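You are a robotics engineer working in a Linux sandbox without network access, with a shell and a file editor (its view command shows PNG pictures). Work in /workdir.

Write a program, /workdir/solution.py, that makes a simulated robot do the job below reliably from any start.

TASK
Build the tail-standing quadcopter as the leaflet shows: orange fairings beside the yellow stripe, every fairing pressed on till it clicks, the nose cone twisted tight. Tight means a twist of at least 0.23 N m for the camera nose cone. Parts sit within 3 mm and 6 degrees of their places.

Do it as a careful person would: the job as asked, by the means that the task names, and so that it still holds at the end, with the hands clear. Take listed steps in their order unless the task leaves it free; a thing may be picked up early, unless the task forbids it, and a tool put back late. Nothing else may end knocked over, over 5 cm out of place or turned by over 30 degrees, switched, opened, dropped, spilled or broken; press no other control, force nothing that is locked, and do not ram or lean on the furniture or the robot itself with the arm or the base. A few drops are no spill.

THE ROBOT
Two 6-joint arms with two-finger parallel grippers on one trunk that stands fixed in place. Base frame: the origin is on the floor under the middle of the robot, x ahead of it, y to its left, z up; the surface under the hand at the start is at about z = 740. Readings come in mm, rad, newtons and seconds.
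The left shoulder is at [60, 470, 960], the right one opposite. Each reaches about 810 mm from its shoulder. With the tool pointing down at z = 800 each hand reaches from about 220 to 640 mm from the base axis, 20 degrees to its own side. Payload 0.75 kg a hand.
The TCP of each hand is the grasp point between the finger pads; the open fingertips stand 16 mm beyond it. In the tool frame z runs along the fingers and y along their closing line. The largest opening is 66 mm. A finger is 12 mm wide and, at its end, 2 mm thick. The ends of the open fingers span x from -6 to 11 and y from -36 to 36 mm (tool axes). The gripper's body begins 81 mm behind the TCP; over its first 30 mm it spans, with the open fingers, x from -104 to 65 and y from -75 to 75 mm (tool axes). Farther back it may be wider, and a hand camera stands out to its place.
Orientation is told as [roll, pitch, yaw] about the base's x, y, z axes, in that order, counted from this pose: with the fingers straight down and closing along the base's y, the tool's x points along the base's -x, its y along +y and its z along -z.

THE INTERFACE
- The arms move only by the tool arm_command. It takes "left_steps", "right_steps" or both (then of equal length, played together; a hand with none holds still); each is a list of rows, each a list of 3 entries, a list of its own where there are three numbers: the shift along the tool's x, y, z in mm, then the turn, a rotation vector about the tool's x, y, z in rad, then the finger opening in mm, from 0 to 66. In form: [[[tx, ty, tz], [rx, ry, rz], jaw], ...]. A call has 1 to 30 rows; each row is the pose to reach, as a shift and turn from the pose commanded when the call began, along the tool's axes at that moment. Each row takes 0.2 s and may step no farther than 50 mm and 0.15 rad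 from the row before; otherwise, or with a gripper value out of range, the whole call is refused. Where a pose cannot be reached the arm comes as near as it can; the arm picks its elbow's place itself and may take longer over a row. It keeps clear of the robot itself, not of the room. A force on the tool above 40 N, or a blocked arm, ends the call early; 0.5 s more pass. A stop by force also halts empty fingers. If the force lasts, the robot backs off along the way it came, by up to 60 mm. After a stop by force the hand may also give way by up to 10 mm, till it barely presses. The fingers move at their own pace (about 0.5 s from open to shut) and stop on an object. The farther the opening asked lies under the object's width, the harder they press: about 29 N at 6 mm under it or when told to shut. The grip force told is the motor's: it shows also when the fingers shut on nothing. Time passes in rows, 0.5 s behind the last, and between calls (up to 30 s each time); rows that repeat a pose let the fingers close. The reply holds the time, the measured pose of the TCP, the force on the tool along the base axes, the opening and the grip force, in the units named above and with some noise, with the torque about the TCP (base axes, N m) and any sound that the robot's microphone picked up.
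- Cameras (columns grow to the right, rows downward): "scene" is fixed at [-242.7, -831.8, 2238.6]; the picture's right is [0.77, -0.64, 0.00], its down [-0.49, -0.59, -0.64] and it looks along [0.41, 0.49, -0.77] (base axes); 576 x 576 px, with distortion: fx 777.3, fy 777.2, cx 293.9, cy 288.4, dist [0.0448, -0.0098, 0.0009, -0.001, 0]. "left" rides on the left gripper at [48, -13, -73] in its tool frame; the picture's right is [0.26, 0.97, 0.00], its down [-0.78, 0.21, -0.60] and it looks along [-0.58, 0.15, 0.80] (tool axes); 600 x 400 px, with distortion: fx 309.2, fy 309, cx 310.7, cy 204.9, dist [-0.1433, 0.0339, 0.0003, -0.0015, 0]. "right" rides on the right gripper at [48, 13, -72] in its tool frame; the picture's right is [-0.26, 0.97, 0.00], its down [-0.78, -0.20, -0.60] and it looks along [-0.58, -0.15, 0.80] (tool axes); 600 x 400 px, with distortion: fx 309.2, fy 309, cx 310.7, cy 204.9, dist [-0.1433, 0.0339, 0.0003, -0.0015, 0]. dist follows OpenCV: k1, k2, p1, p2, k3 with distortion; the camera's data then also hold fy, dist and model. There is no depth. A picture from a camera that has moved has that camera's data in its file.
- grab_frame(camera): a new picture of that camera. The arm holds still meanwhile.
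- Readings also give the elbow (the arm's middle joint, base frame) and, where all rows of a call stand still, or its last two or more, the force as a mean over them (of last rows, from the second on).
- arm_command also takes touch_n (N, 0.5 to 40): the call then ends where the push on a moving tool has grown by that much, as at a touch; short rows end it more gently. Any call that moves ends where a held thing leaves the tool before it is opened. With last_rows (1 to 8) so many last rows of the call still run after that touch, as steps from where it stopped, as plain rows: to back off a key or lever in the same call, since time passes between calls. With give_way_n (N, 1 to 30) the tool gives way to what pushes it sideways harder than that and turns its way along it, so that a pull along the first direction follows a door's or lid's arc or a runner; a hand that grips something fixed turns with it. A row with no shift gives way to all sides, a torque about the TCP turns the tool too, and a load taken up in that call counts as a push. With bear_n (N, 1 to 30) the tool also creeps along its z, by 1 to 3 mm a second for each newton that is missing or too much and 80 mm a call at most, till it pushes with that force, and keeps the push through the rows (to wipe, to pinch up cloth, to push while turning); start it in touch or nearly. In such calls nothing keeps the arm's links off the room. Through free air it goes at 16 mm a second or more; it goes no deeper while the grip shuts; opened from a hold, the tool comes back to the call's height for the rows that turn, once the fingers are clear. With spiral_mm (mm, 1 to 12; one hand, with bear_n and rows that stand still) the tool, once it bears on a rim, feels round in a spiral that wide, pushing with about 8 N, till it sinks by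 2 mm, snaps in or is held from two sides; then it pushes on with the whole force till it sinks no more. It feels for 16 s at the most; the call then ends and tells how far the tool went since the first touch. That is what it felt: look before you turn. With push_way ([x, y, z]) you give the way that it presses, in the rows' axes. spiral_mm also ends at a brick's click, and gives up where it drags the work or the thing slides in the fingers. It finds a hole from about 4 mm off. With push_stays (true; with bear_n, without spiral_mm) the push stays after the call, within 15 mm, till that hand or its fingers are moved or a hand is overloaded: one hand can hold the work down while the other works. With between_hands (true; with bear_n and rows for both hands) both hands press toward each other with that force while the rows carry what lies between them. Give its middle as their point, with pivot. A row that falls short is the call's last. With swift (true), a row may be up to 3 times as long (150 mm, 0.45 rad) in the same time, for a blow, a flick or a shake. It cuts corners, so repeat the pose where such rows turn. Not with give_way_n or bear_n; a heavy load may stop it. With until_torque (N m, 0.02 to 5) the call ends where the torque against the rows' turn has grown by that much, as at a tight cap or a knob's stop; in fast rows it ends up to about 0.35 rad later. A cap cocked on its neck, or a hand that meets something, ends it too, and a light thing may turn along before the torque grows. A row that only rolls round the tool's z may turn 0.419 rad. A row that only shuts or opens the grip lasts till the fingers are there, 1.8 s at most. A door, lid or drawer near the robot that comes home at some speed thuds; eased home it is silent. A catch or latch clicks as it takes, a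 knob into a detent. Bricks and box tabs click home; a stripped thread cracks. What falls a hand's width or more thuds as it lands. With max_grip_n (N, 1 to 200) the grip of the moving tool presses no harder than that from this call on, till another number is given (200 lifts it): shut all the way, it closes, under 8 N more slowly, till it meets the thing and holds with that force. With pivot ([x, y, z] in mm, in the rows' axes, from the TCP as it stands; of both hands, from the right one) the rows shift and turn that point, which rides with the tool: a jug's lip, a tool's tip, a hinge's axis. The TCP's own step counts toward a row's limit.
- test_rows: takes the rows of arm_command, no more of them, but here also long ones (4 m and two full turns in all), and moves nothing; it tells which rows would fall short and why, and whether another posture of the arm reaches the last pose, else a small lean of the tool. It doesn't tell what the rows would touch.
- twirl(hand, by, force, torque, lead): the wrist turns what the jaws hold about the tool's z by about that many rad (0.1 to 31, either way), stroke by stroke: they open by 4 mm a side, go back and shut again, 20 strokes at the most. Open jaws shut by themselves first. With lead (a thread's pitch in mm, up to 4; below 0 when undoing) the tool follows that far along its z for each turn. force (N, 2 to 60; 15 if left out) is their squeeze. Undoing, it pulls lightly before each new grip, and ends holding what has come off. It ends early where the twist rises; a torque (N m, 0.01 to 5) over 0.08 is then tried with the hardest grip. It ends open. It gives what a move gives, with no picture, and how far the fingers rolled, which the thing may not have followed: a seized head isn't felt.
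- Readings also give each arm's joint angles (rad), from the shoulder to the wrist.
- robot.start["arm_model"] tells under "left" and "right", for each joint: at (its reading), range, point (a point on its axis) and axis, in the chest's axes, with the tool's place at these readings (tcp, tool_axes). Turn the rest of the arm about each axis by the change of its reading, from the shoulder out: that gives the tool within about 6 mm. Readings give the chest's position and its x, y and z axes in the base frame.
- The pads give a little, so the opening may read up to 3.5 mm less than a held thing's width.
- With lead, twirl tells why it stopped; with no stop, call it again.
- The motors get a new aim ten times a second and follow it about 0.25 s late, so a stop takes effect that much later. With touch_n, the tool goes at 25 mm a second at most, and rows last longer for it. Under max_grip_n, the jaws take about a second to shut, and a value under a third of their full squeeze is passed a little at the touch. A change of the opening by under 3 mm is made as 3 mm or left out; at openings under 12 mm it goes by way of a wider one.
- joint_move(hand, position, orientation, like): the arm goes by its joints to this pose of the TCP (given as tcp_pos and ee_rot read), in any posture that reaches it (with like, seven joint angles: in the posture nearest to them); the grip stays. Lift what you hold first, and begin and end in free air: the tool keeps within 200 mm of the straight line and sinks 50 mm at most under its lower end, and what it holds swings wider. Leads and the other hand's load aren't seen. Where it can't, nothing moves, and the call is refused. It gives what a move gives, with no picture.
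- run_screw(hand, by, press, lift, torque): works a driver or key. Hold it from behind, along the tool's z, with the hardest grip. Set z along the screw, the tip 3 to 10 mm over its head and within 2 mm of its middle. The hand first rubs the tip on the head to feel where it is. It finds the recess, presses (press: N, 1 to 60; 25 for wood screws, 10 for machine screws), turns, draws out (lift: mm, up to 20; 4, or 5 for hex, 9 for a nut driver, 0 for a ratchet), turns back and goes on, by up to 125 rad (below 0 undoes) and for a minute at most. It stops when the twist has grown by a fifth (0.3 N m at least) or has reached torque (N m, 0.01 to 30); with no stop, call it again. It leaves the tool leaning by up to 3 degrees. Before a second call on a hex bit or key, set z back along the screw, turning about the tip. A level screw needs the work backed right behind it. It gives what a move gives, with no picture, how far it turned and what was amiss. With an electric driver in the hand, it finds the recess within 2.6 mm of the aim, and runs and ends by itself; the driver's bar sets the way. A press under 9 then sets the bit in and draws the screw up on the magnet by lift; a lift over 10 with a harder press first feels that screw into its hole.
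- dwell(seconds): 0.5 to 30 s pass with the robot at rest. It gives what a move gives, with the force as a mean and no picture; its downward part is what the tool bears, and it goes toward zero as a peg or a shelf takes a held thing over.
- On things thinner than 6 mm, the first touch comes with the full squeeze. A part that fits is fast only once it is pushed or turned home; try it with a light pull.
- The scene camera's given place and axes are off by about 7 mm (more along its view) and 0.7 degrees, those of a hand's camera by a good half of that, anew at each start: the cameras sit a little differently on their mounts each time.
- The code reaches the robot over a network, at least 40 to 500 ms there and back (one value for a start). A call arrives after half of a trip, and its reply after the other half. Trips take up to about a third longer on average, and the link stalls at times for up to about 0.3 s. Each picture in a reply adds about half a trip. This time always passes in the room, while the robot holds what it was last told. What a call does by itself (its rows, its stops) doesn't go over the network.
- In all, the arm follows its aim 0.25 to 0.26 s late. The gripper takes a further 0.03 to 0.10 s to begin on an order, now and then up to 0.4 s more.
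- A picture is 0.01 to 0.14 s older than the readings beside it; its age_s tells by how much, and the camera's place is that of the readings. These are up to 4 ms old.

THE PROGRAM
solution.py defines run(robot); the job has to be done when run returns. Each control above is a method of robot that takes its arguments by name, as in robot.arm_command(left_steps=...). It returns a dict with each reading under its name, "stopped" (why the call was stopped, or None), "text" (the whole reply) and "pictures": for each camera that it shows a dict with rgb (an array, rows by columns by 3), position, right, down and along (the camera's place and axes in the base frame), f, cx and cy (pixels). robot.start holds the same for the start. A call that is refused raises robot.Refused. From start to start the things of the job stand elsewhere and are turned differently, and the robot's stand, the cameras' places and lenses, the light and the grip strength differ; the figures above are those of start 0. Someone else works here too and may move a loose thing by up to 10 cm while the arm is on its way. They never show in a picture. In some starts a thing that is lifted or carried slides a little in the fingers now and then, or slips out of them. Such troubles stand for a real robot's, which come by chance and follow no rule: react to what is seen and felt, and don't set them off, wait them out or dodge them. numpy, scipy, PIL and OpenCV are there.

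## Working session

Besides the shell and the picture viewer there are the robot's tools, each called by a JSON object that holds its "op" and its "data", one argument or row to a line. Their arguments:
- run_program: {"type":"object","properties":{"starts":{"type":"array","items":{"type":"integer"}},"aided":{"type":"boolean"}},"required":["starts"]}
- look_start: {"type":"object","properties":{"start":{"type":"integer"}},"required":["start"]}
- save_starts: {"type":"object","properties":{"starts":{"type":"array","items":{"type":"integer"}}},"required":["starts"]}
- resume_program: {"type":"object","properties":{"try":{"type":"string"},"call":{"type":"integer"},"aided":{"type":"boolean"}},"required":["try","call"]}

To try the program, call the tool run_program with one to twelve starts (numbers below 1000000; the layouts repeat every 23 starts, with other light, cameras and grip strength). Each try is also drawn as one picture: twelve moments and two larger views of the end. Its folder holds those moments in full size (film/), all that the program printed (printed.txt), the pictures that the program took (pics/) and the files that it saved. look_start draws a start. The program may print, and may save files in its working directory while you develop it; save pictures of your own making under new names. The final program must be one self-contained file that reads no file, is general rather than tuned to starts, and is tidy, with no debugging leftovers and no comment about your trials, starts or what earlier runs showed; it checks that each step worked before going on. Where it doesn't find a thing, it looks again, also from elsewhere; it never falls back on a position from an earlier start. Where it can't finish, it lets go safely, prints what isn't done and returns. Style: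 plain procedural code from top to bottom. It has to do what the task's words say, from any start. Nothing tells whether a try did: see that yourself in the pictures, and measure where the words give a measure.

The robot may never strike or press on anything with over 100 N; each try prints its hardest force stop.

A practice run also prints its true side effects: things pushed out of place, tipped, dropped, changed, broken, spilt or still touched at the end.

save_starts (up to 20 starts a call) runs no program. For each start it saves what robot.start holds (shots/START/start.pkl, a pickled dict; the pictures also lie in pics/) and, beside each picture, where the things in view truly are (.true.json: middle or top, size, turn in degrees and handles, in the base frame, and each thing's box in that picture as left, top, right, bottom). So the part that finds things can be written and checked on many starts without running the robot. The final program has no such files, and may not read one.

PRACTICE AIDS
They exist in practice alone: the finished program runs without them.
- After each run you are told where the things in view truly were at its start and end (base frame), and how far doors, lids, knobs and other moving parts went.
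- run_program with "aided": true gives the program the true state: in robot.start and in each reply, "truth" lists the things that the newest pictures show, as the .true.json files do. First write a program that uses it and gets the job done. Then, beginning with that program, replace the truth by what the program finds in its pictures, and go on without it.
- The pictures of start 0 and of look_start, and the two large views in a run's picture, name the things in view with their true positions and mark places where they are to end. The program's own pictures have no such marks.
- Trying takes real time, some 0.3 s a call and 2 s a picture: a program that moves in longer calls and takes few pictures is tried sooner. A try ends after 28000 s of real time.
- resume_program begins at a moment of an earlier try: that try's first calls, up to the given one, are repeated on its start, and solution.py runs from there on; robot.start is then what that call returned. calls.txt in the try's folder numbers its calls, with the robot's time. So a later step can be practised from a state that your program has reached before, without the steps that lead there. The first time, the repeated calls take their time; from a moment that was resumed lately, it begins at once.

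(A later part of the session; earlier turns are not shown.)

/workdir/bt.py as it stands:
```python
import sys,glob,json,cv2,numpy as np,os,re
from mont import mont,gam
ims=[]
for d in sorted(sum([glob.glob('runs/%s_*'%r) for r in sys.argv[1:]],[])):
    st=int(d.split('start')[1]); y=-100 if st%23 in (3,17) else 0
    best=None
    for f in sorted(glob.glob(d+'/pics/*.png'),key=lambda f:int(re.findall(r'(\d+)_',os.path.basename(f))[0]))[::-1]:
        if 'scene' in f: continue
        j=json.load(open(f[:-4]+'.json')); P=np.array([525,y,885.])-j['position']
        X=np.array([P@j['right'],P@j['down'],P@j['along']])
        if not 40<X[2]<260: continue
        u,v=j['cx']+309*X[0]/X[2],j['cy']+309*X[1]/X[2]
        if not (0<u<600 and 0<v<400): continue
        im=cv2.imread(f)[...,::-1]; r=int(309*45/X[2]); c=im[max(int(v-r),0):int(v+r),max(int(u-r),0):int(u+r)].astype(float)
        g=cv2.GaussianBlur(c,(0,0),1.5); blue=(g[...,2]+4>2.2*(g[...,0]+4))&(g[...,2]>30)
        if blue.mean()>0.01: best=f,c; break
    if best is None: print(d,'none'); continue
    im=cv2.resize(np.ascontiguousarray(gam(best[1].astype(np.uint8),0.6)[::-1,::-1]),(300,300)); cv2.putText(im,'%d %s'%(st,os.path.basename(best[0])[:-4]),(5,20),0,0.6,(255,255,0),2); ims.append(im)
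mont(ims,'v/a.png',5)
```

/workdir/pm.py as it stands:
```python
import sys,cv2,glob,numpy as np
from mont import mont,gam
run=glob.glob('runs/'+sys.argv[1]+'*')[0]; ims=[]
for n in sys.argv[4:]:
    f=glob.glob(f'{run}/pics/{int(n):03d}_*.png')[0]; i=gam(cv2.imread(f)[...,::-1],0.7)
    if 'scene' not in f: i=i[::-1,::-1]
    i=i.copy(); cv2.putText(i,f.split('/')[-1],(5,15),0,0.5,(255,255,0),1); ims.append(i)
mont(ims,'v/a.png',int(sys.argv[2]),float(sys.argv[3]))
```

{"op": "run_program", "data": {
  "starts": [318,320,300,301,302,303,304,305,306,307]
}}

```text
start 318: the program ran to its end; ended at 1347 s after 673 calls; force stops 0; side effects: none; picture: runs/065_start318/film.png
truly, at the start (base frame, mm): wing middle [540.0, 142.0, 772.0], turned -24.0 degrees; wing motor middle [472.0, -132.0, 771.0], turned -7.0 degrees; wing middle [432.0, 229.0, 772.0], turned 12.0 degrees; wing motor middle [465.0, -186.0, 771.0], turned -7.0 degrees; wing middle [567.0, 230.0, 772.0], turned 8.0 degrees; wing motor middle [458.0, -239.0, 771.0], turned -7.0 degrees; wing middle [667.0, 369.0, 772.0], turned -7.0 degrees; wing motor middle [451.0, -293.0, 771.0], turned -7.0 degrees; blue battery middle [690.0, -186.0, 777.0], turned -17.0 degrees; white fairing middle [581.0, -235.0, 761.0], turned 30.0 degrees; white fairing middle [707.0, -354.0, 761.0], turned -6.0 degrees; orange fairing middle [577.0, -131.0, 761.0], turned 2.0 degrees; orange fairing middle [565.0, -333.0, 761.0], turned 27.0 degrees; camera nose cone middle [736.0, -257.0, 778.0], turned -90.0 degrees; striped fuselage middle [525.0, 0.0, 812.0], turned -90.0 degrees; motor stand middle [461.0, -213.0, 759.0], turned -97.0 degrees
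truly, at the end (base frame, mm): wing middle [481.0, -44.0, 838.0], turned -135.0 degrees; wing motor middle [589.0, 63.0, 811.0], turned -71.0 degrees; wing middle [569.0, -44.0, 838.0], turned -45.0 degrees; wing middle [570.0, 44.0, 838.0], turned 45.0 degrees; wing motor middle [461.0, 64.0, 811.0], turned 17.0 degrees; wing middle [481.0, 44.0, 838.0], turned 135.0 degrees; wing motor middle [462.0, -63.0, 811.0], turned -64.0 degrees; white fairing middle [589.0, 63.0, 839.0], turned -58.0 degrees; white fairing middle [589.0, -64.0, 839.0], turned 121.0 degrees; orange fairing middle [462.0, 63.0, 839.0], turned -88.0 degrees; orange fairing middle [462.0, -63.0, 839.0], turned -11.0 degrees; camera nose cone middle [525.0, 0.0, 909.0], turned -90.0 degrees
The quadcopter is built.

start 320: the program ran to its end; ended at 1211 s after 543 calls; force stops 0; side effects: none; picture: runs/065_start320/film.png
truly, at the start (base frame, mm): wing middle [426.0, 155.0, 772.0], turned -8.0 degrees; wing motor middle [461.0, -124.0, 771.0], turned -32.0 degrees; wing middle [586.0, 194.0, 772.0], turned 8.0 degrees; wing motor middle [433.0, -169.0, 771.0], turned -32.0 degrees; wing middle [455.0, 233.0, 772.0], turned 17.0 degrees; wing motor middle [404.0, -215.0, 771.0], turned -32.0 degrees; wing middle [438.0, 386.0, 772.0], turned 36.0 degrees; wing motor middle [376.0, -261.0, 771.0], turned -32.0 degrees; blue battery middle [692.0, -82.0, 777.0], turned -24.0 degrees; white fairing middle [538.0, -230.0, 761.0], turned -11.0 degrees; white fairing middle [553.0, -390.0, 761.0], turned 6.0 degrees; orange fairing middle [565.0, -163.0, 761.0], turned 23.0 degrees; orange fairing middle [477.0, -346.0, 761.0], turned 4.0 degrees; camera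 nose cone middle [661.0, -254.0, 778.0], turned -75.0 degrees; motor stand middle [419.0, -192.0, 759.0], turned -122.0 degrees; striped fuselage middle [525.0, 0.0, 812.0], turned -90.0 degrees
truly, at the end (base frame, mm): wing middle [570.0, 44.0, 838.0], turned 44.0 degrees; wing motor middle [590.0, 63.0, 811.0], turned -105.0 degrees; wing middle [569.0, -45.0, 838.0], turned -46.0 degrees; wing motor middle [429.0, -167.0, 786.0], turned -23.0 degrees; wing middle [481.0, 44.0, 838.0], turned 136.0 degrees; wing motor middle [588.0, -64.0, 811.0], turned 37.0 degrees; wing middle [481.0, -44.0, 838.0], turned -134.0 degrees; wing motor middle [461.0, 63.0, 811.0], turned 0.0 degrees; blue battery middle [692.0, -82.0, 777.0], turned -24.0 degrees; white fairing middle [538.0, -230.0, 761.0], turned -11.0 degrees; white fairing middle [553.0, -390.0, 761.0], turned 6.0 degrees; orange fairing middle [565.0, -163.0, 761.0], turned 23.0 degrees; orange fairing middle [477.0, -346.0, 761.0], turned 4.0 degrees; camera nose cone middle [661.0, -254.0, 778.0], turned -75.0 degrees; yellow battery middle [365.0, 925.0, 751.0], turned -85.0 degrees; thumb nut middle [333.0, 1007.0, 755.0], turned 0.0 degrees
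A part (motor) is out of the left hand before its time; looking for it.
Not done: motor in ring 2; white in cap 0; white in cap 3; orange in cap 1; orange in cap 2; battery in bay 0; cone in nose 0; nose cone twisted tight

start 300: the program ran to its end; ended at 1288 s after 672 calls; force stops 0; side effects: none; picture: runs/065_start300/film.png
truly, at the start (base frame, mm): wing middle [577.0, 123.0, 772.0], turned -33.0 degrees; wing motor middle [320.0, -119.0, 771.0], turned 38.0 degrees; wing middle [485.0, 238.0, 772.0], turned 11.0 degrees; wing motor middle [353.0, -161.0, 771.0], turned 38.0 degrees; wing middle [579.0, 304.0, 772.0], turned -6.0 degrees; wing motor middle [386.0, -204.0, 771.0], turned 38.0 degrees; wing middle [567.0, 390.0, 772.0], turned 41.0 degrees; wing motor middle [419.0, -246.0, 771.0], turned 38.0 degrees; blue battery middle [641.0, -166.0, 777.0], turned -46.0 degrees; white fairing middle [512.0, -232.0, 761.0], turned 28.0 degrees; white fairing middle [647.0, -254.0, 761.0], turned 18.0 degrees; orange fairing middle [511.0, -145.0, 761.0], turned -5.0 degrees; orange fairing middle [514.0, -320.0, 761.0], turned -28.0 degrees; camera nose cone middle [744.0, -196.0, 778.0], turned -64.0 degrees; striped fuselage middle [525.0, 0.0, 812.0], turned -90.0 degrees; scrap tray middle [545.0, -980.0, 752.0], turned -90.0 degrees
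truly, at the end (base frame, mm): wing middle [481.0, -44.0, 838.0], turned -135.0 degrees; wing motor middle [589.0, 63.0, 811.0], turned 77.0 degrees; wing middle [481.0, 44.0, 838.0], turned 135.0 degrees; wing middle [570.0, 44.0, 838.0], turned 44.0 degrees; wing middle [570.0, -44.0, 838.0], turned -44.0 degrees; white fairing middle [589.0, 63.0, 839.0], turned 70.0 degrees; white fairing middle [589.0, -63.0, 839.0], turned 27.0 degrees; orange fairing middle [462.0, 64.0, 839.0], turned -118.0 degrees; orange fairing middle [462.0, -64.0, 839.0], turned -56.0 degrees; camera nose cone middle [525.0, 0.0, 909.0], turned -90.0 degrees
The quadcopter is built.

start 301: the program ran to its end; ended at 1135 s after 574 calls; force stops 0; side effects: none; picture: runs/065_start301/film.png
truly, at the start (base frame, mm): wing middle [558.0, 116.0, 772.0], turned 1.0 degrees; wing motor middle [366.0, -72.0, 771.0], turned 15.0 degrees; wing middle [553.0, 206.0, 772.0], turned 18.0 degrees; wing motor middle [380.0, -124.0, 771.0], turned 15.0 degrees; wing middle [455.0, 301.0, 772.0], turned -3.0 degrees; wing motor middle [394.0, -176.0, 771.0], turned 15.0 degrees; wing middle [653.0, 295.0, 772.0], turned 30.0 degrees; wing motor middle [408.0, -228.0, 771.0], turned 15.0 degrees; blue battery middle [652.0, -194.0, 777.0], turned -31.0 degrees; white fairing middle [512.0, -179.0, 761.0], turned -35.0 degrees; white fairing middle [487.0, -312.0, 761.0], turned 13.0 degrees; orange fairing middle [610.0, -89.0, 761.0], turned -12.0 degrees; orange fairing middle [507.0, -242.0, 761.0], turned 9.0 degrees; camera nose cone middle [698.0, -263.0, 778.0], turned -80.0 degrees; motor stand middle [387.0, -150.0, 759.0], turned -75.0 degrees; striped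 fuselage middle [525.0, 0.0, 812.0], turned -90.0 degrees
truly, at the end (base frame, mm): wing middle [481.0, -44.0, 838.0], turned -134.0 degrees; wing middle [570.0, 44.0, 838.0], turned 45.0 degrees; wing motor middle [589.0, 63.0, 811.0], turned 27.0 degrees; wing middle [481.0, 45.0, 838.0], turned 135.0 degrees; wing middle [569.0, -44.0, 838.0], turned -46.0 degrees; white fairing middle [589.0, 63.0, 839.0], turned 161.0 degrees; white fairing middle [588.0, -64.0, 839.0], turned -12.0 degrees; orange fairing middle [462.0, -64.0, 839.0], turned -154.0 degrees; orange fairing middle [462.0, 64.0, 839.0], turned -117.0 degrees; camera nose cone middle [525.0, 0.0, 909.0], turned -90.0 degrees
The quadcopter is built.

start 302: the program ran to its end; ended at 1164 s after 586 calls; force stops 0; side effects: none; picture: runs/065_start302/film.png
truly, at the start (base frame, mm): wing middle [493.0, 62.0, 772.0], turned 19.0 degrees; wing motor middle [502.0, -246.0, 771.0], turned -3.0 degrees; wing middle [552.0, 133.0, 772.0], turned 7.0 degrees; wing motor middle [499.0, -300.0, 771.0], turned -3.0 degrees; wing middle [543.0, 201.0, 772.0], turned 6.0 degrees; wing motor middle [496.0, -354.0, 771.0], turned -3.0 degrees; wing middle [536.0, 310.0, 772.0], turned 7.0 degrees; wing motor middle [494.0, -408.0, 771.0], turned -3.0 degrees; blue battery middle [670.0, -306.0, 777.0], turned -26.0 degrees; white fairing middle [642.0, -232.0, 761.0], turned 27.0 degrees; white fairing middle [604.0, -479.0, 761.0], turned -29.0 degrees; orange fairing middle [594.0, -291.0, 761.0], turned 6.0 degrees; orange fairing middle [637.0, -405.0, 761.0], turned -1.0 degrees; camera nose cone middle [742.0, -315.0, 778.0], turned -84.0 degrees; motor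 stand middle [498.0, -327.0, 759.0], turned -93.0 degrees; striped fuselage middle [525.0, -100.0, 812.0], turned -90.0 degrees
truly, at the end (base frame, mm): wing middle [570.0, -56.0, 838.0], turned 44.0 degrees; wing motor middle [589.0, -37.0, 811.0], turned -63.0 degrees; wing middle [570.0, -144.0, 838.0], turned -44.0 degrees; wing middle [481.0, -144.0, 838.0], turned -135.0 degrees; wing middle [481.0, -56.0, 838.0], turned 135.0 degrees; white fairing middle [590.0, -162.0, 839.0], turned 93.0 degrees; white fairing middle [589.0, -37.0, 839.0], turned 12.0 degrees; orange fairing middle [462.0, -164.0, 839.0], turned 92.0 degrees; orange fairing middle [462.0, -36.0, 839.0], turned 30.0 degrees; camera nose cone middle [525.0, -100.0, 909.0], turned -89.0 degrees
The quadcopter is built.

start 303: the program ran to its end; ended at 1114 s after 587 calls; force stops 0; side effects: none; picture: runs/065_start303/film.png
truly, at the start (base frame, mm): wing middle [468.0, 154.0, 772.0], turned -32.0 degrees; wing motor middle [382.0, -145.0, 771.0], turned 11.0 degrees; wing middle [546.0, 243.0, 772.0], turned 7.0 degrees; wing motor middle [393.0, -198.0, 771.0], turned 11.0 degrees; wing middle [514.0, 309.0, 772.0], turned -4.0 degrees; wing motor middle [403.0, -251.0, 771.0], turned 11.0 degrees; wing middle [519.0, 402.0, 772.0], turned 7.0 degrees; wing motor middle [414.0, -304.0, 771.0], turned 11.0 degrees; blue battery middle [633.0, -116.0, 777.0], turned -31.0 degrees; white fairing middle [624.0, -238.0, 761.0], turned -10.0 degrees; white fairing middle [692.0, -352.0, 761.0], turned 18.0 degrees; orange fairing middle [541.0, -186.0, 761.0], turned -6.0 degrees; orange fairing middle [568.0, -260.0, 761.0], turned 4.0 degrees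; camera nose cone middle [722.0, -230.0, 778.0], turned -85.0 degrees; striped fuselage middle [525.0, 0.0, 812.0], turned -90.0 degrees; motor stand middle [398.0, -225.0, 759.0], turned -79.0 degrees
truly, at the end (base frame, mm): wing middle [481.0, -44.0, 838.0], turned -136.0 degrees; wing motor middle [588.0, 64.0, 811.0], turned 28.0 degrees; wing middle [570.0, -44.0, 838.0], turned -45.0 degrees; wing middle [569.0, 44.0, 838.0], turned 46.0 degrees; wing middle [481.0, 44.0, 838.0], turned 135.0 degrees; white fairing middle [588.0, 64.0, 839.0], turned 86.0 degrees; white fairing middle [589.0, -63.0, 839.0], turned 47.0 degrees; orange fairing middle [461.0, -63.0, 839.0], turned -80.0 degrees; orange fairing middle [462.0, 64.0, 839.0], turned -107.0 degrees; camera nose cone middle [525.0, 0.0, 909.0], turned -90.0 degrees
The quadcopter is built.

start 304: the program ran to its end; ended at 1169 s after 585 calls; force stops 0; side effects: none; picture: runs/065_start304/film.png
truly, at the start (base frame, mm): wing middle [620.0, 151.0, 772.0], turned -18.0 degrees; wing motor middle [348.0, -184.0, 771.0], turned 29.0 degrees; wing middle [609.0, 235.0, 772.0], turned 4.0 degrees; wing motor middle [374.0, -232.0, 771.0], turned 29.0 degrees; wing middle [501.0, 263.0, 772.0], turned 11.0 degrees; wing motor middle [401.0, -279.0, 771.0], turned 29.0 degrees; wing middle [538.0, 354.0, 772.0], turned 2.0 degrees; wing motor middle [427.0, -326.0, 771.0], turned 29.0 degrees; blue battery middle [682.0, -186.0, 777.0], turned -64.0 degrees; white fairing middle [522.0, -156.0, 761.0], turned -19.0 degrees; white fairing middle [634.0, -365.0, 761.0], turned 27.0 degrees; orange fairing middle [618.0, -174.0, 761.0], turned -27.0 degrees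; orange fairing middle [584.0, -258.0, 761.0], turned 24.0 degrees; camera nose cone middle [692.0, -262.0, 778.0], turned -86.0 degrees; striped fuselage middle [525.0, 0.0, 812.0], turned -90.0 degrees; scrap tray middle [545.0, -980.0, 752.0], turned -90.0 degrees
truly, at the end (base frame, mm): wing middle [481.0, -44.0, 838.0], turned -135.0 degrees; wing motor middle [589.0, 63.0, 811.0], turned 19.0 degrees; wing middle [569.0, -44.0, 838.0], turned -45.0 degrees; wing middle [570.0, 44.0, 838.0], turned 44.0 degrees; wing middle [481.0, 45.0, 838.0], turned 135.0 degrees; white fairing middle [590.0, 63.0, 839.0], turned 91.0 degrees; white fairing middle [589.0, -64.0, 839.0], turned 38.0 degrees; orange fairing middle [461.0, -63.0, 839.0], turned 28.0 degrees; orange fairing middle [462.0, 64.0, 839.0], turned -83.0 degrees; camera nose cone middle [525.0, 0.0, 909.0], turned -90.0 degrees
The quadcopter is built.

start 305: the program ran to its end; ended at 1499 s after 639 calls; force stops 0; side effects: none; picture: runs/065_start305/film.png
truly, at the start (base frame, mm): wing middle [440.0, 158.0, 772.0], turned -28.0 degrees; wing motor middle [366.0, -152.0, 771.0], turned 20.0 degrees; wing middle [437.0, 233.0, 772.0], turned -1.0 degrees; wing motor middle [384.0, -202.0, 771.0], turned 20.0 degrees; wing middle [554.0, 243.0, 772.0], turned -9.0 degrees; wing motor middle [403.0, -253.0, 771.0], turned 20.0 degrees; wing middle [543.0, 391.0, 772.0], turned 28.0 degrees; wing motor middle [422.0, -304.0, 771.0], turned 20.0 degrees; blue battery middle [680.0, -55.0, 777.0], turned -67.0 degrees; white fairing middle [569.0, -222.0, 761.0], turned 29.0 degrees; white fairing middle [500.0, -263.0, 761.0], turned -18.0 degrees;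 orange fairing middle [633.0, -112.0, 761.0], turned 31.0 degrees; orange fairing middle [585.0, -321.0, 761.0], turned 37.0 degrees; camera nose cone middle [678.0, -189.0, 778.0], turned -73.0 degrees; motor stand middle [394.0, -228.0, 759.0], turned -70.0 degrees; striped fuselage middle [525.0, 0.0, 812.0], turned -90.0 degrees
truly, at the end (base frame, mm): wing middle [480.0, -44.0, 838.0], turned -135.0 degrees; wing motor middle [589.0, 63.0, 811.0], turned -22.0 degrees; wing middle [569.0, -44.0, 838.0], turned -45.0 degrees; wing middle [481.0, 44.0, 838.0], turned 135.0 degrees; wing middle [569.0, 44.0, 838.0], turned 45.0 degrees; white fairing middle [589.0, 63.0, 839.0], turned -86.0 degrees; white fairing middle [588.0, -64.0, 839.0], turned 141.0 degrees; orange fairing middle [461.0, -63.0, 839.0], turned -3.0 degrees; orange fairing middle [462.0, 64.0, 839.0], turned 104.0 degrees; camera nose cone middle [525.0, 0.0, 909.0], turned -90.0 degrees
The quadcopter is built.

start 306: the program ran to its end; ended at 1215 s after 571 calls; force stops 0; side effects: none; picture: runs/065_start306/film.png
truly, at the start (base frame, mm): wing middle [568.0, 129.0, 772.0], turned -24.0 degrees; wing motor middle [452.0, -129.0, 771.0], turned -22.0 degrees; wing middle [428.0, 209.0, 772.0], turned -9.0 degrees; wing motor middle [432.0, -179.0, 771.0], turned -22.0 degrees; wing middle [430.0, 287.0, 772.0], turned 19.0 degrees; wing motor middle [412.0, -229.0, 771.0], turned -22.0 degrees; wing middle [599.0, 374.0, 772.0], turned -7.0 degrees; wing motor middle [391.0, -279.0, 771.0], turned -22.0 degrees; blue battery middle [662.0, -153.0, 777.0], turned -15.0 degrees; white fairing middle [528.0, -246.0, 761.0], turned -4.0 degrees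; white fairing middle [498.0, -364.0, 761.0], turned -8.0 degrees; orange fairing middle [574.0, -153.0, 761.0], turned -2.0 degrees; orange fairing middle [536.0, -302.0, 761.0], turned 15.0 degrees; camera nose cone middle [649.0, -291.0, 778.0], turned -70.0 degrees; striped fuselage middle [525.0, 0.0, 812.0], turned -90.0 degrees; motor stand middle [422.0, -204.0, 759.0], turned -112.0 degrees
truly, at the end (base frame, mm): wing middle [481.0, -44.0, 838.0], turned -135.0 degrees; wing middle [481.0, 45.0, 838.0], turned 134.0 degrees; wing middle [569.0, -45.0, 838.0], turned -45.0 degrees; wing middle [569.0, 44.0, 838.0], turned 45.0 degrees; white fairing middle [589.0, 63.0, 839.0], turned 108.0 degrees; white fairing middle [588.0, -64.0, 839.0], turned -21.0 degrees; orange fairing middle [462.0, 64.0, 839.0], turned -92.0 degrees; orange fairing middle [461.0, -64.0, 839.0], turned -5.0 degrees; camera nose cone middle [525.0, 0.0, 909.0], turned -91.0 degrees
The quadcopter is built.

start 307: the program ran to its end; ended at 1220 s after 631 calls; force stops 0; side effects: none; picture: runs/065_start307/film.png
truly, at the start (base frame, mm): wing middle [437.0, 128.0, 772.0], turned -13.0 degrees; wing motor middle [417.0, -146.0, 771.0], turned -2.0 degrees; wing middle [521.0, 229.0, 772.0], turned -21.0 degrees; wing motor middle [415.0, -200.0, 771.0], turned -2.0 degrees; wing middle [446.0, 296.0, 772.0], turned 2.0 degrees; wing motor middle [413.0, -254.0, 771.0], turned -2.0 degrees; wing middle [526.0, 404.0, 772.0], turned -10.0 degrees; wing motor middle [411.0, -308.0, 771.0], turned -2.0 degrees; blue battery middle [641.0, -121.0, 777.0], turned -55.0 degrees; white fairing middle [605.0, -233.0, 761.0], turned -13.0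 degrees; white fairing middle [584.0, -405.0, 761.0], turned -28.0 degrees; orange fairing middle [511.0, -179.0, 761.0], turned 30.0 degrees; orange fairing middle [601.0, -327.0, 761.0], turned -30.0 degrees; camera nose cone middle [738.0, -232.0, 778.0], turned -129.0 degrees; striped fuselage middle [525.0, 0.0, 812.0], turned -90.0 degrees; motor stand middle [414.0, -227.0, 759.0], turned -92.0 degrees
truly, at the end (base frame, mm): wing middle [569.0, -44.0, 838.0], turned -45.0 degrees; wing motor middle [588.0, 63.0, 811.0], turned -42.0 degrees; wing middle [569.0, 44.0, 838.0], turned 45.0 degrees; wing middle [481.0, 44.0, 838.0], turned 135.0 degrees; wing motor middle [462.0, 63.0, 811.0], turned 17.0 degrees; wing middle [480.0, -43.0, 838.0], turned -136.0 degrees; wing motor middle [461.0, -63.0, 811.0], turned -45.0 degrees; white fairing middle [589.0, 63.0, 839.0], turned 34.0 degrees; white fairing middle [588.0, -64.0, 839.0], turned -42.0 degrees; orange fairing middle [460.0, -62.0, 839.0], turned -27.0 degrees; orange fairing middle [462.0, 64.0, 839.0], turned -130.0 degrees; camera nose cone middle [525.0, 0.0, 909.0], turned -92.0 degrees
The quadcopter is built.
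```

```bash
cd /workdir; python3 bt.py 065 064; cp v/a.png v/bt.png; ls runs/065_start320/pics/*.png | sed 's/.*\///; s/.png//' | tr '\n' ' '; n=$(ls runs/065_start320/pics/*.png | sed 's/.*\///; s/_.*//' | awk '$1+0>=300' | sort -un | head -42 | tr '\n' ' '); python3 pm.py 065_start320 6 0.52 $n
```

```text
000_left 000_right 000_scene 006_scene 009_right 012_right 015_right 017_right 020_right 023_right 025_right 028_right 030_right 033_right 035_right 041_left 044_left 047_left 049_left 052_left 055_left 057_left 060_left 062_left 064_left 067_left 069_left 072_left 078_left 080_left 088_left 093_right 096_right 101_right 104_right 113_right 119_right 124_left 126_left 128_left 135_left 137_left 144_left 151_left 156_right 160_left 163_left 170_left 173_left 187_left 194_left 199_left 201_left 204_left 210_left 214_left 221_left 226_right 228_right 233_right 235_right 243_right 252_right 257_left 259_left 270_left 274_right 277_scene 279_left 281_left 283_left 285_left 287_left 290_left 293_right 295_right 297_right 299_right 301_right 305_left 307_left 310_right 312_right 314_right 316_right 320_left 323_right 326_left 328_left 330_left 332_left 334_left 337_left 340_right 342_right 344_right 346_right 349_left 352_left 355_right 357_right 359_right 361_right 366_left 370_right 373_left 375_left 377_left 379_left 381_left 383_left 386_left 388_left 394_left 397_left 406_left 408_left 410_left 414_left 417_right 419_right 425_right 428_right 435_right 440_right 442_right 444_right 450_right 453_right 464_right 469_right 473_left 477_scene 479_left 481_left 483_left 485_left 487_left 489_left 491_left 493_left 496_right 500_left 503_right 506_left 509_right 512_left 516_right 519_left 521_left 524_right 526_right 529_left 532_right 535_left 537_left 541_right 543_right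 546_left 549_right 553_left 557_right 561_left 564_right 567_left 570_right 574_left 576_left 580_right 582_right 585_left 588_right 591_left 593_left 596_right 598_right 
```

View /workdir/v/bt.png

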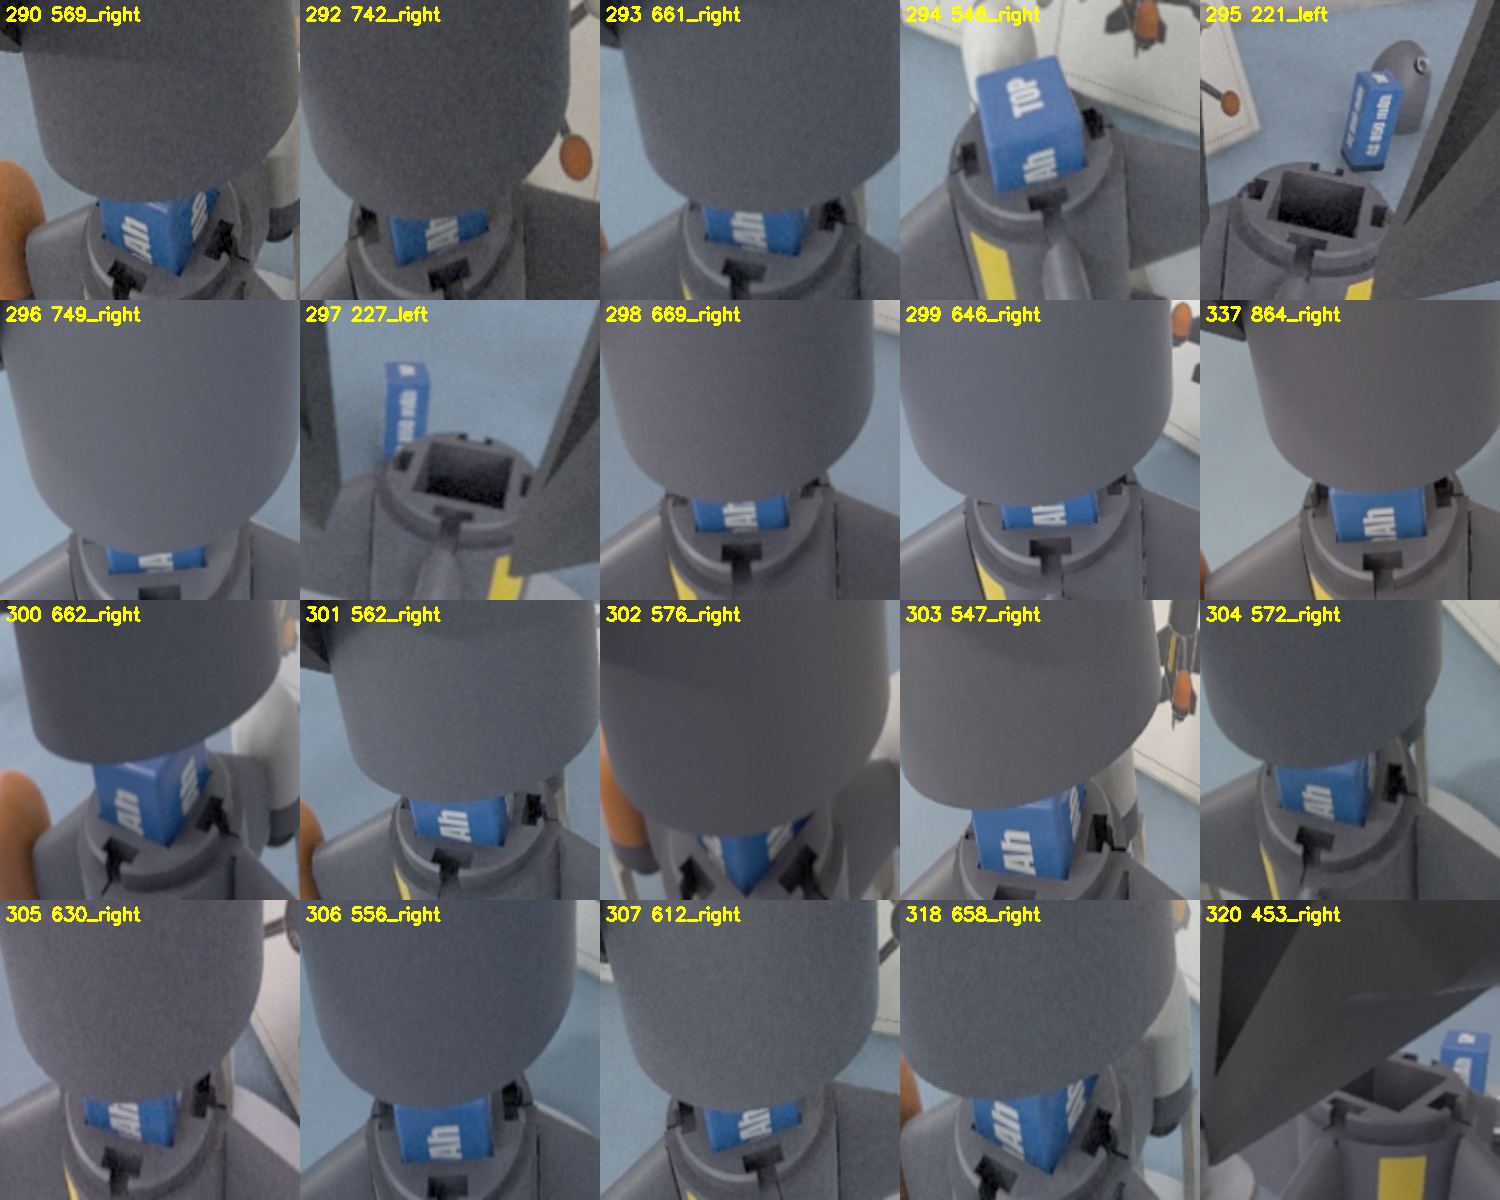

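View /workdir/v/a.png

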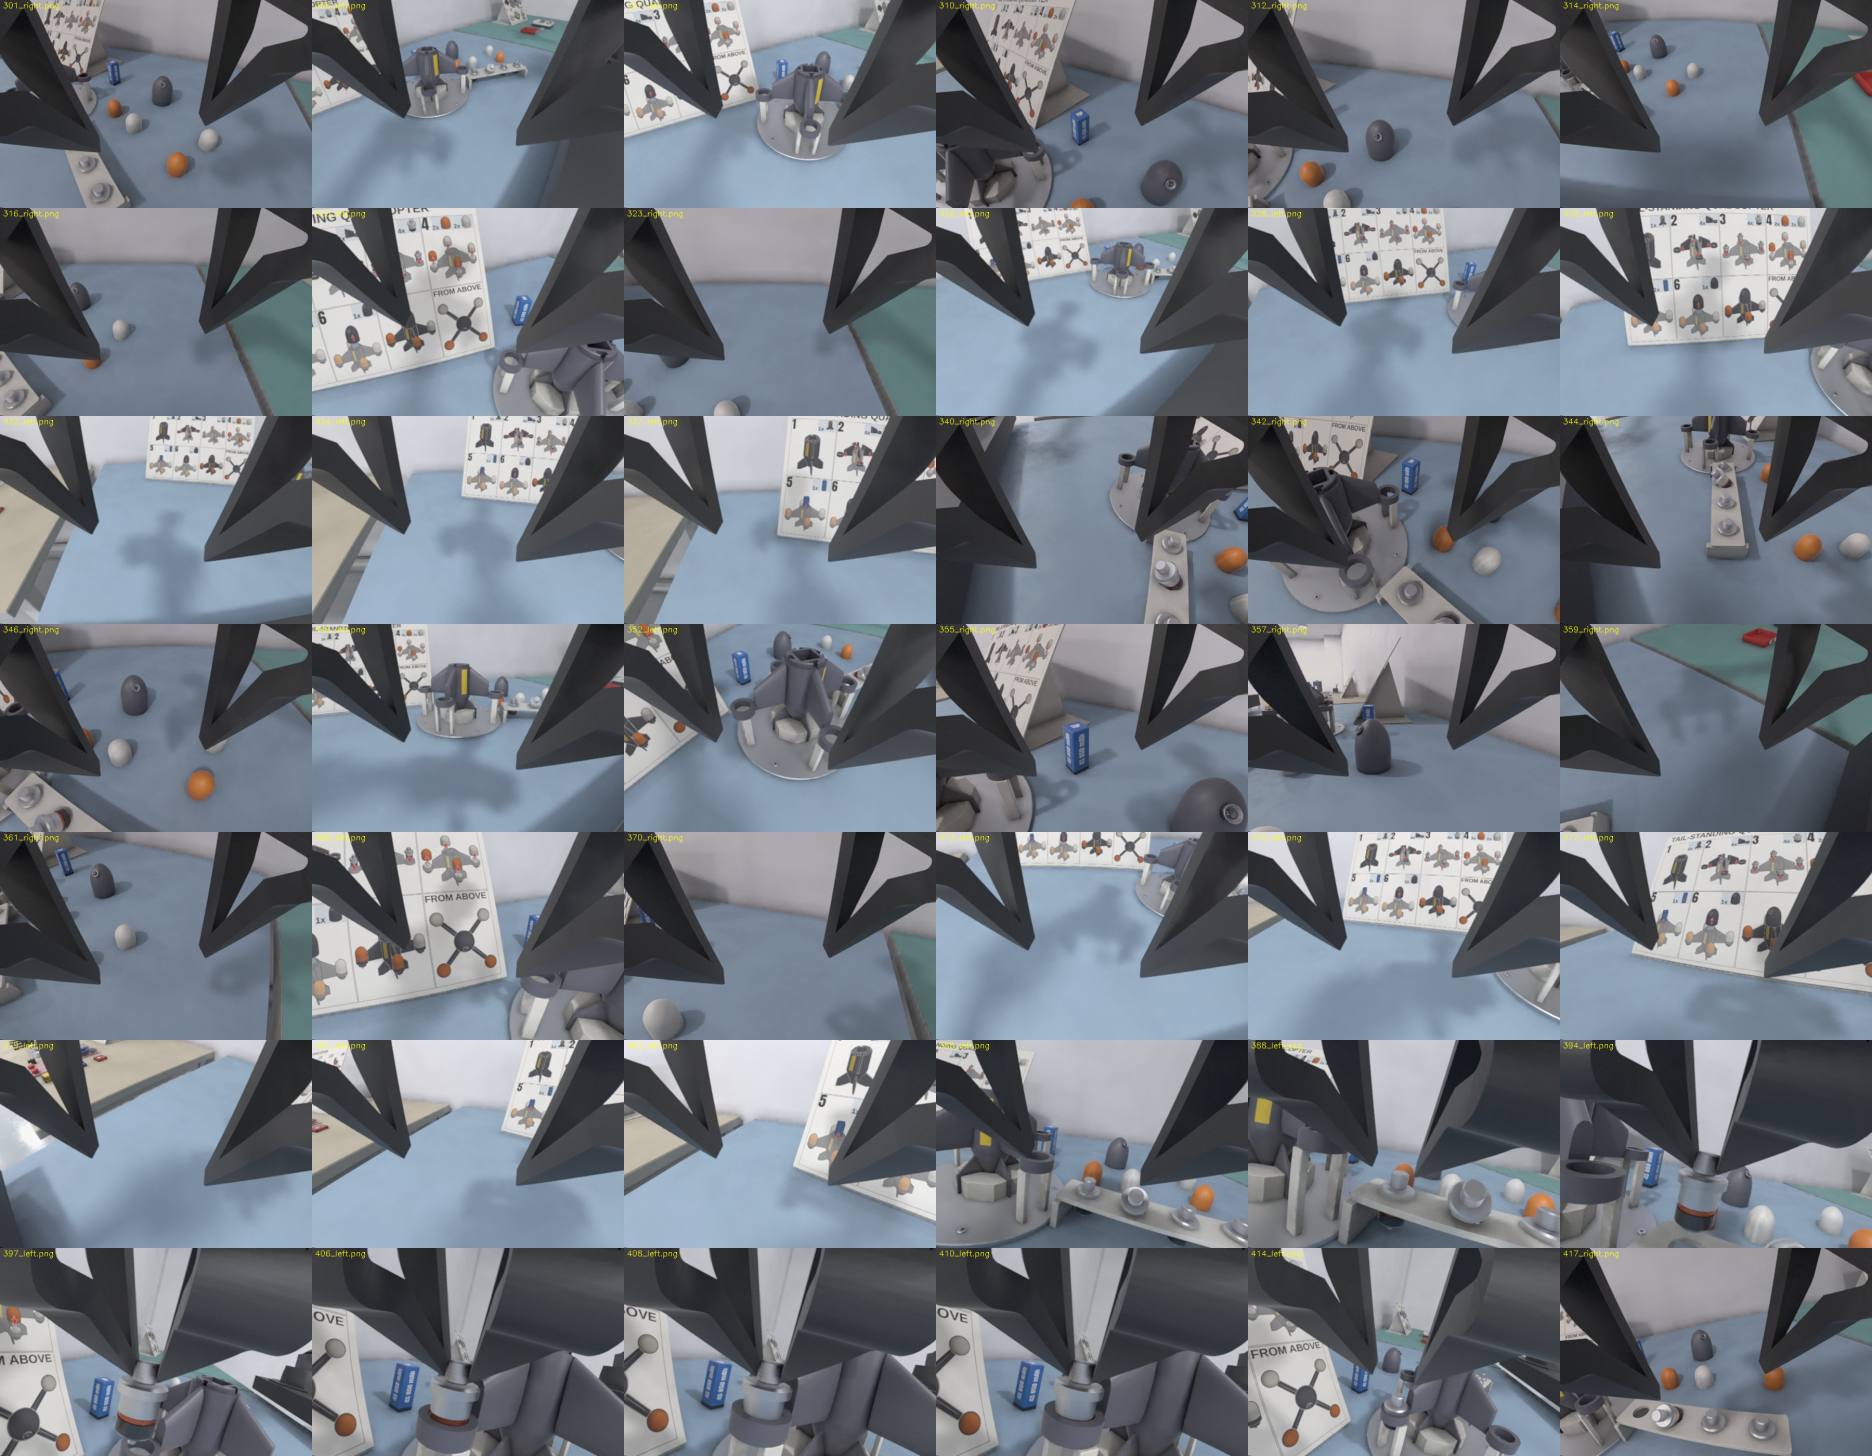

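```bash
cd /workdir; cmp solution.py runs/065_start307/solution.py && echo same_as_tried; grep -n "open(\|pickle\|note(\|truth\|stage()\|imwrite\|np.load\|TODO" solution.py; grep -n "print(" solution.py; head -16 solution.py
```

```text
same_as_tried
2085:    print('A part (%s) is out of the %s hand before its time; looking for it.' % (thing['kind'], hand))
2605:    print('Not done: ' + '; '.join(undone) if undone else 'The quadcopter is built.')
"""Build the tail-standing quadcopter: wings, motors, fairings, battery and nose cone, in the leaflet's order.

Things are found by colour and measured by laying the edges of their known shapes on the pictures. The jig serves as
the target from which each arm's errors are learned. Every move is planned on the shapes for reach and room, and is
checked by sight, sound or feel before the next one. Lengths are in mm, angles in rad, and a pose T is a 4 x 4 matrix.
"""
import itertools

import cv2
import numpy as np
from scipy.spatial import ConvexHull
from scipy.spatial.distance import cdist
from scipy.spatial.transform import Rotation

# ---------------------------------------------------------------- poses
```

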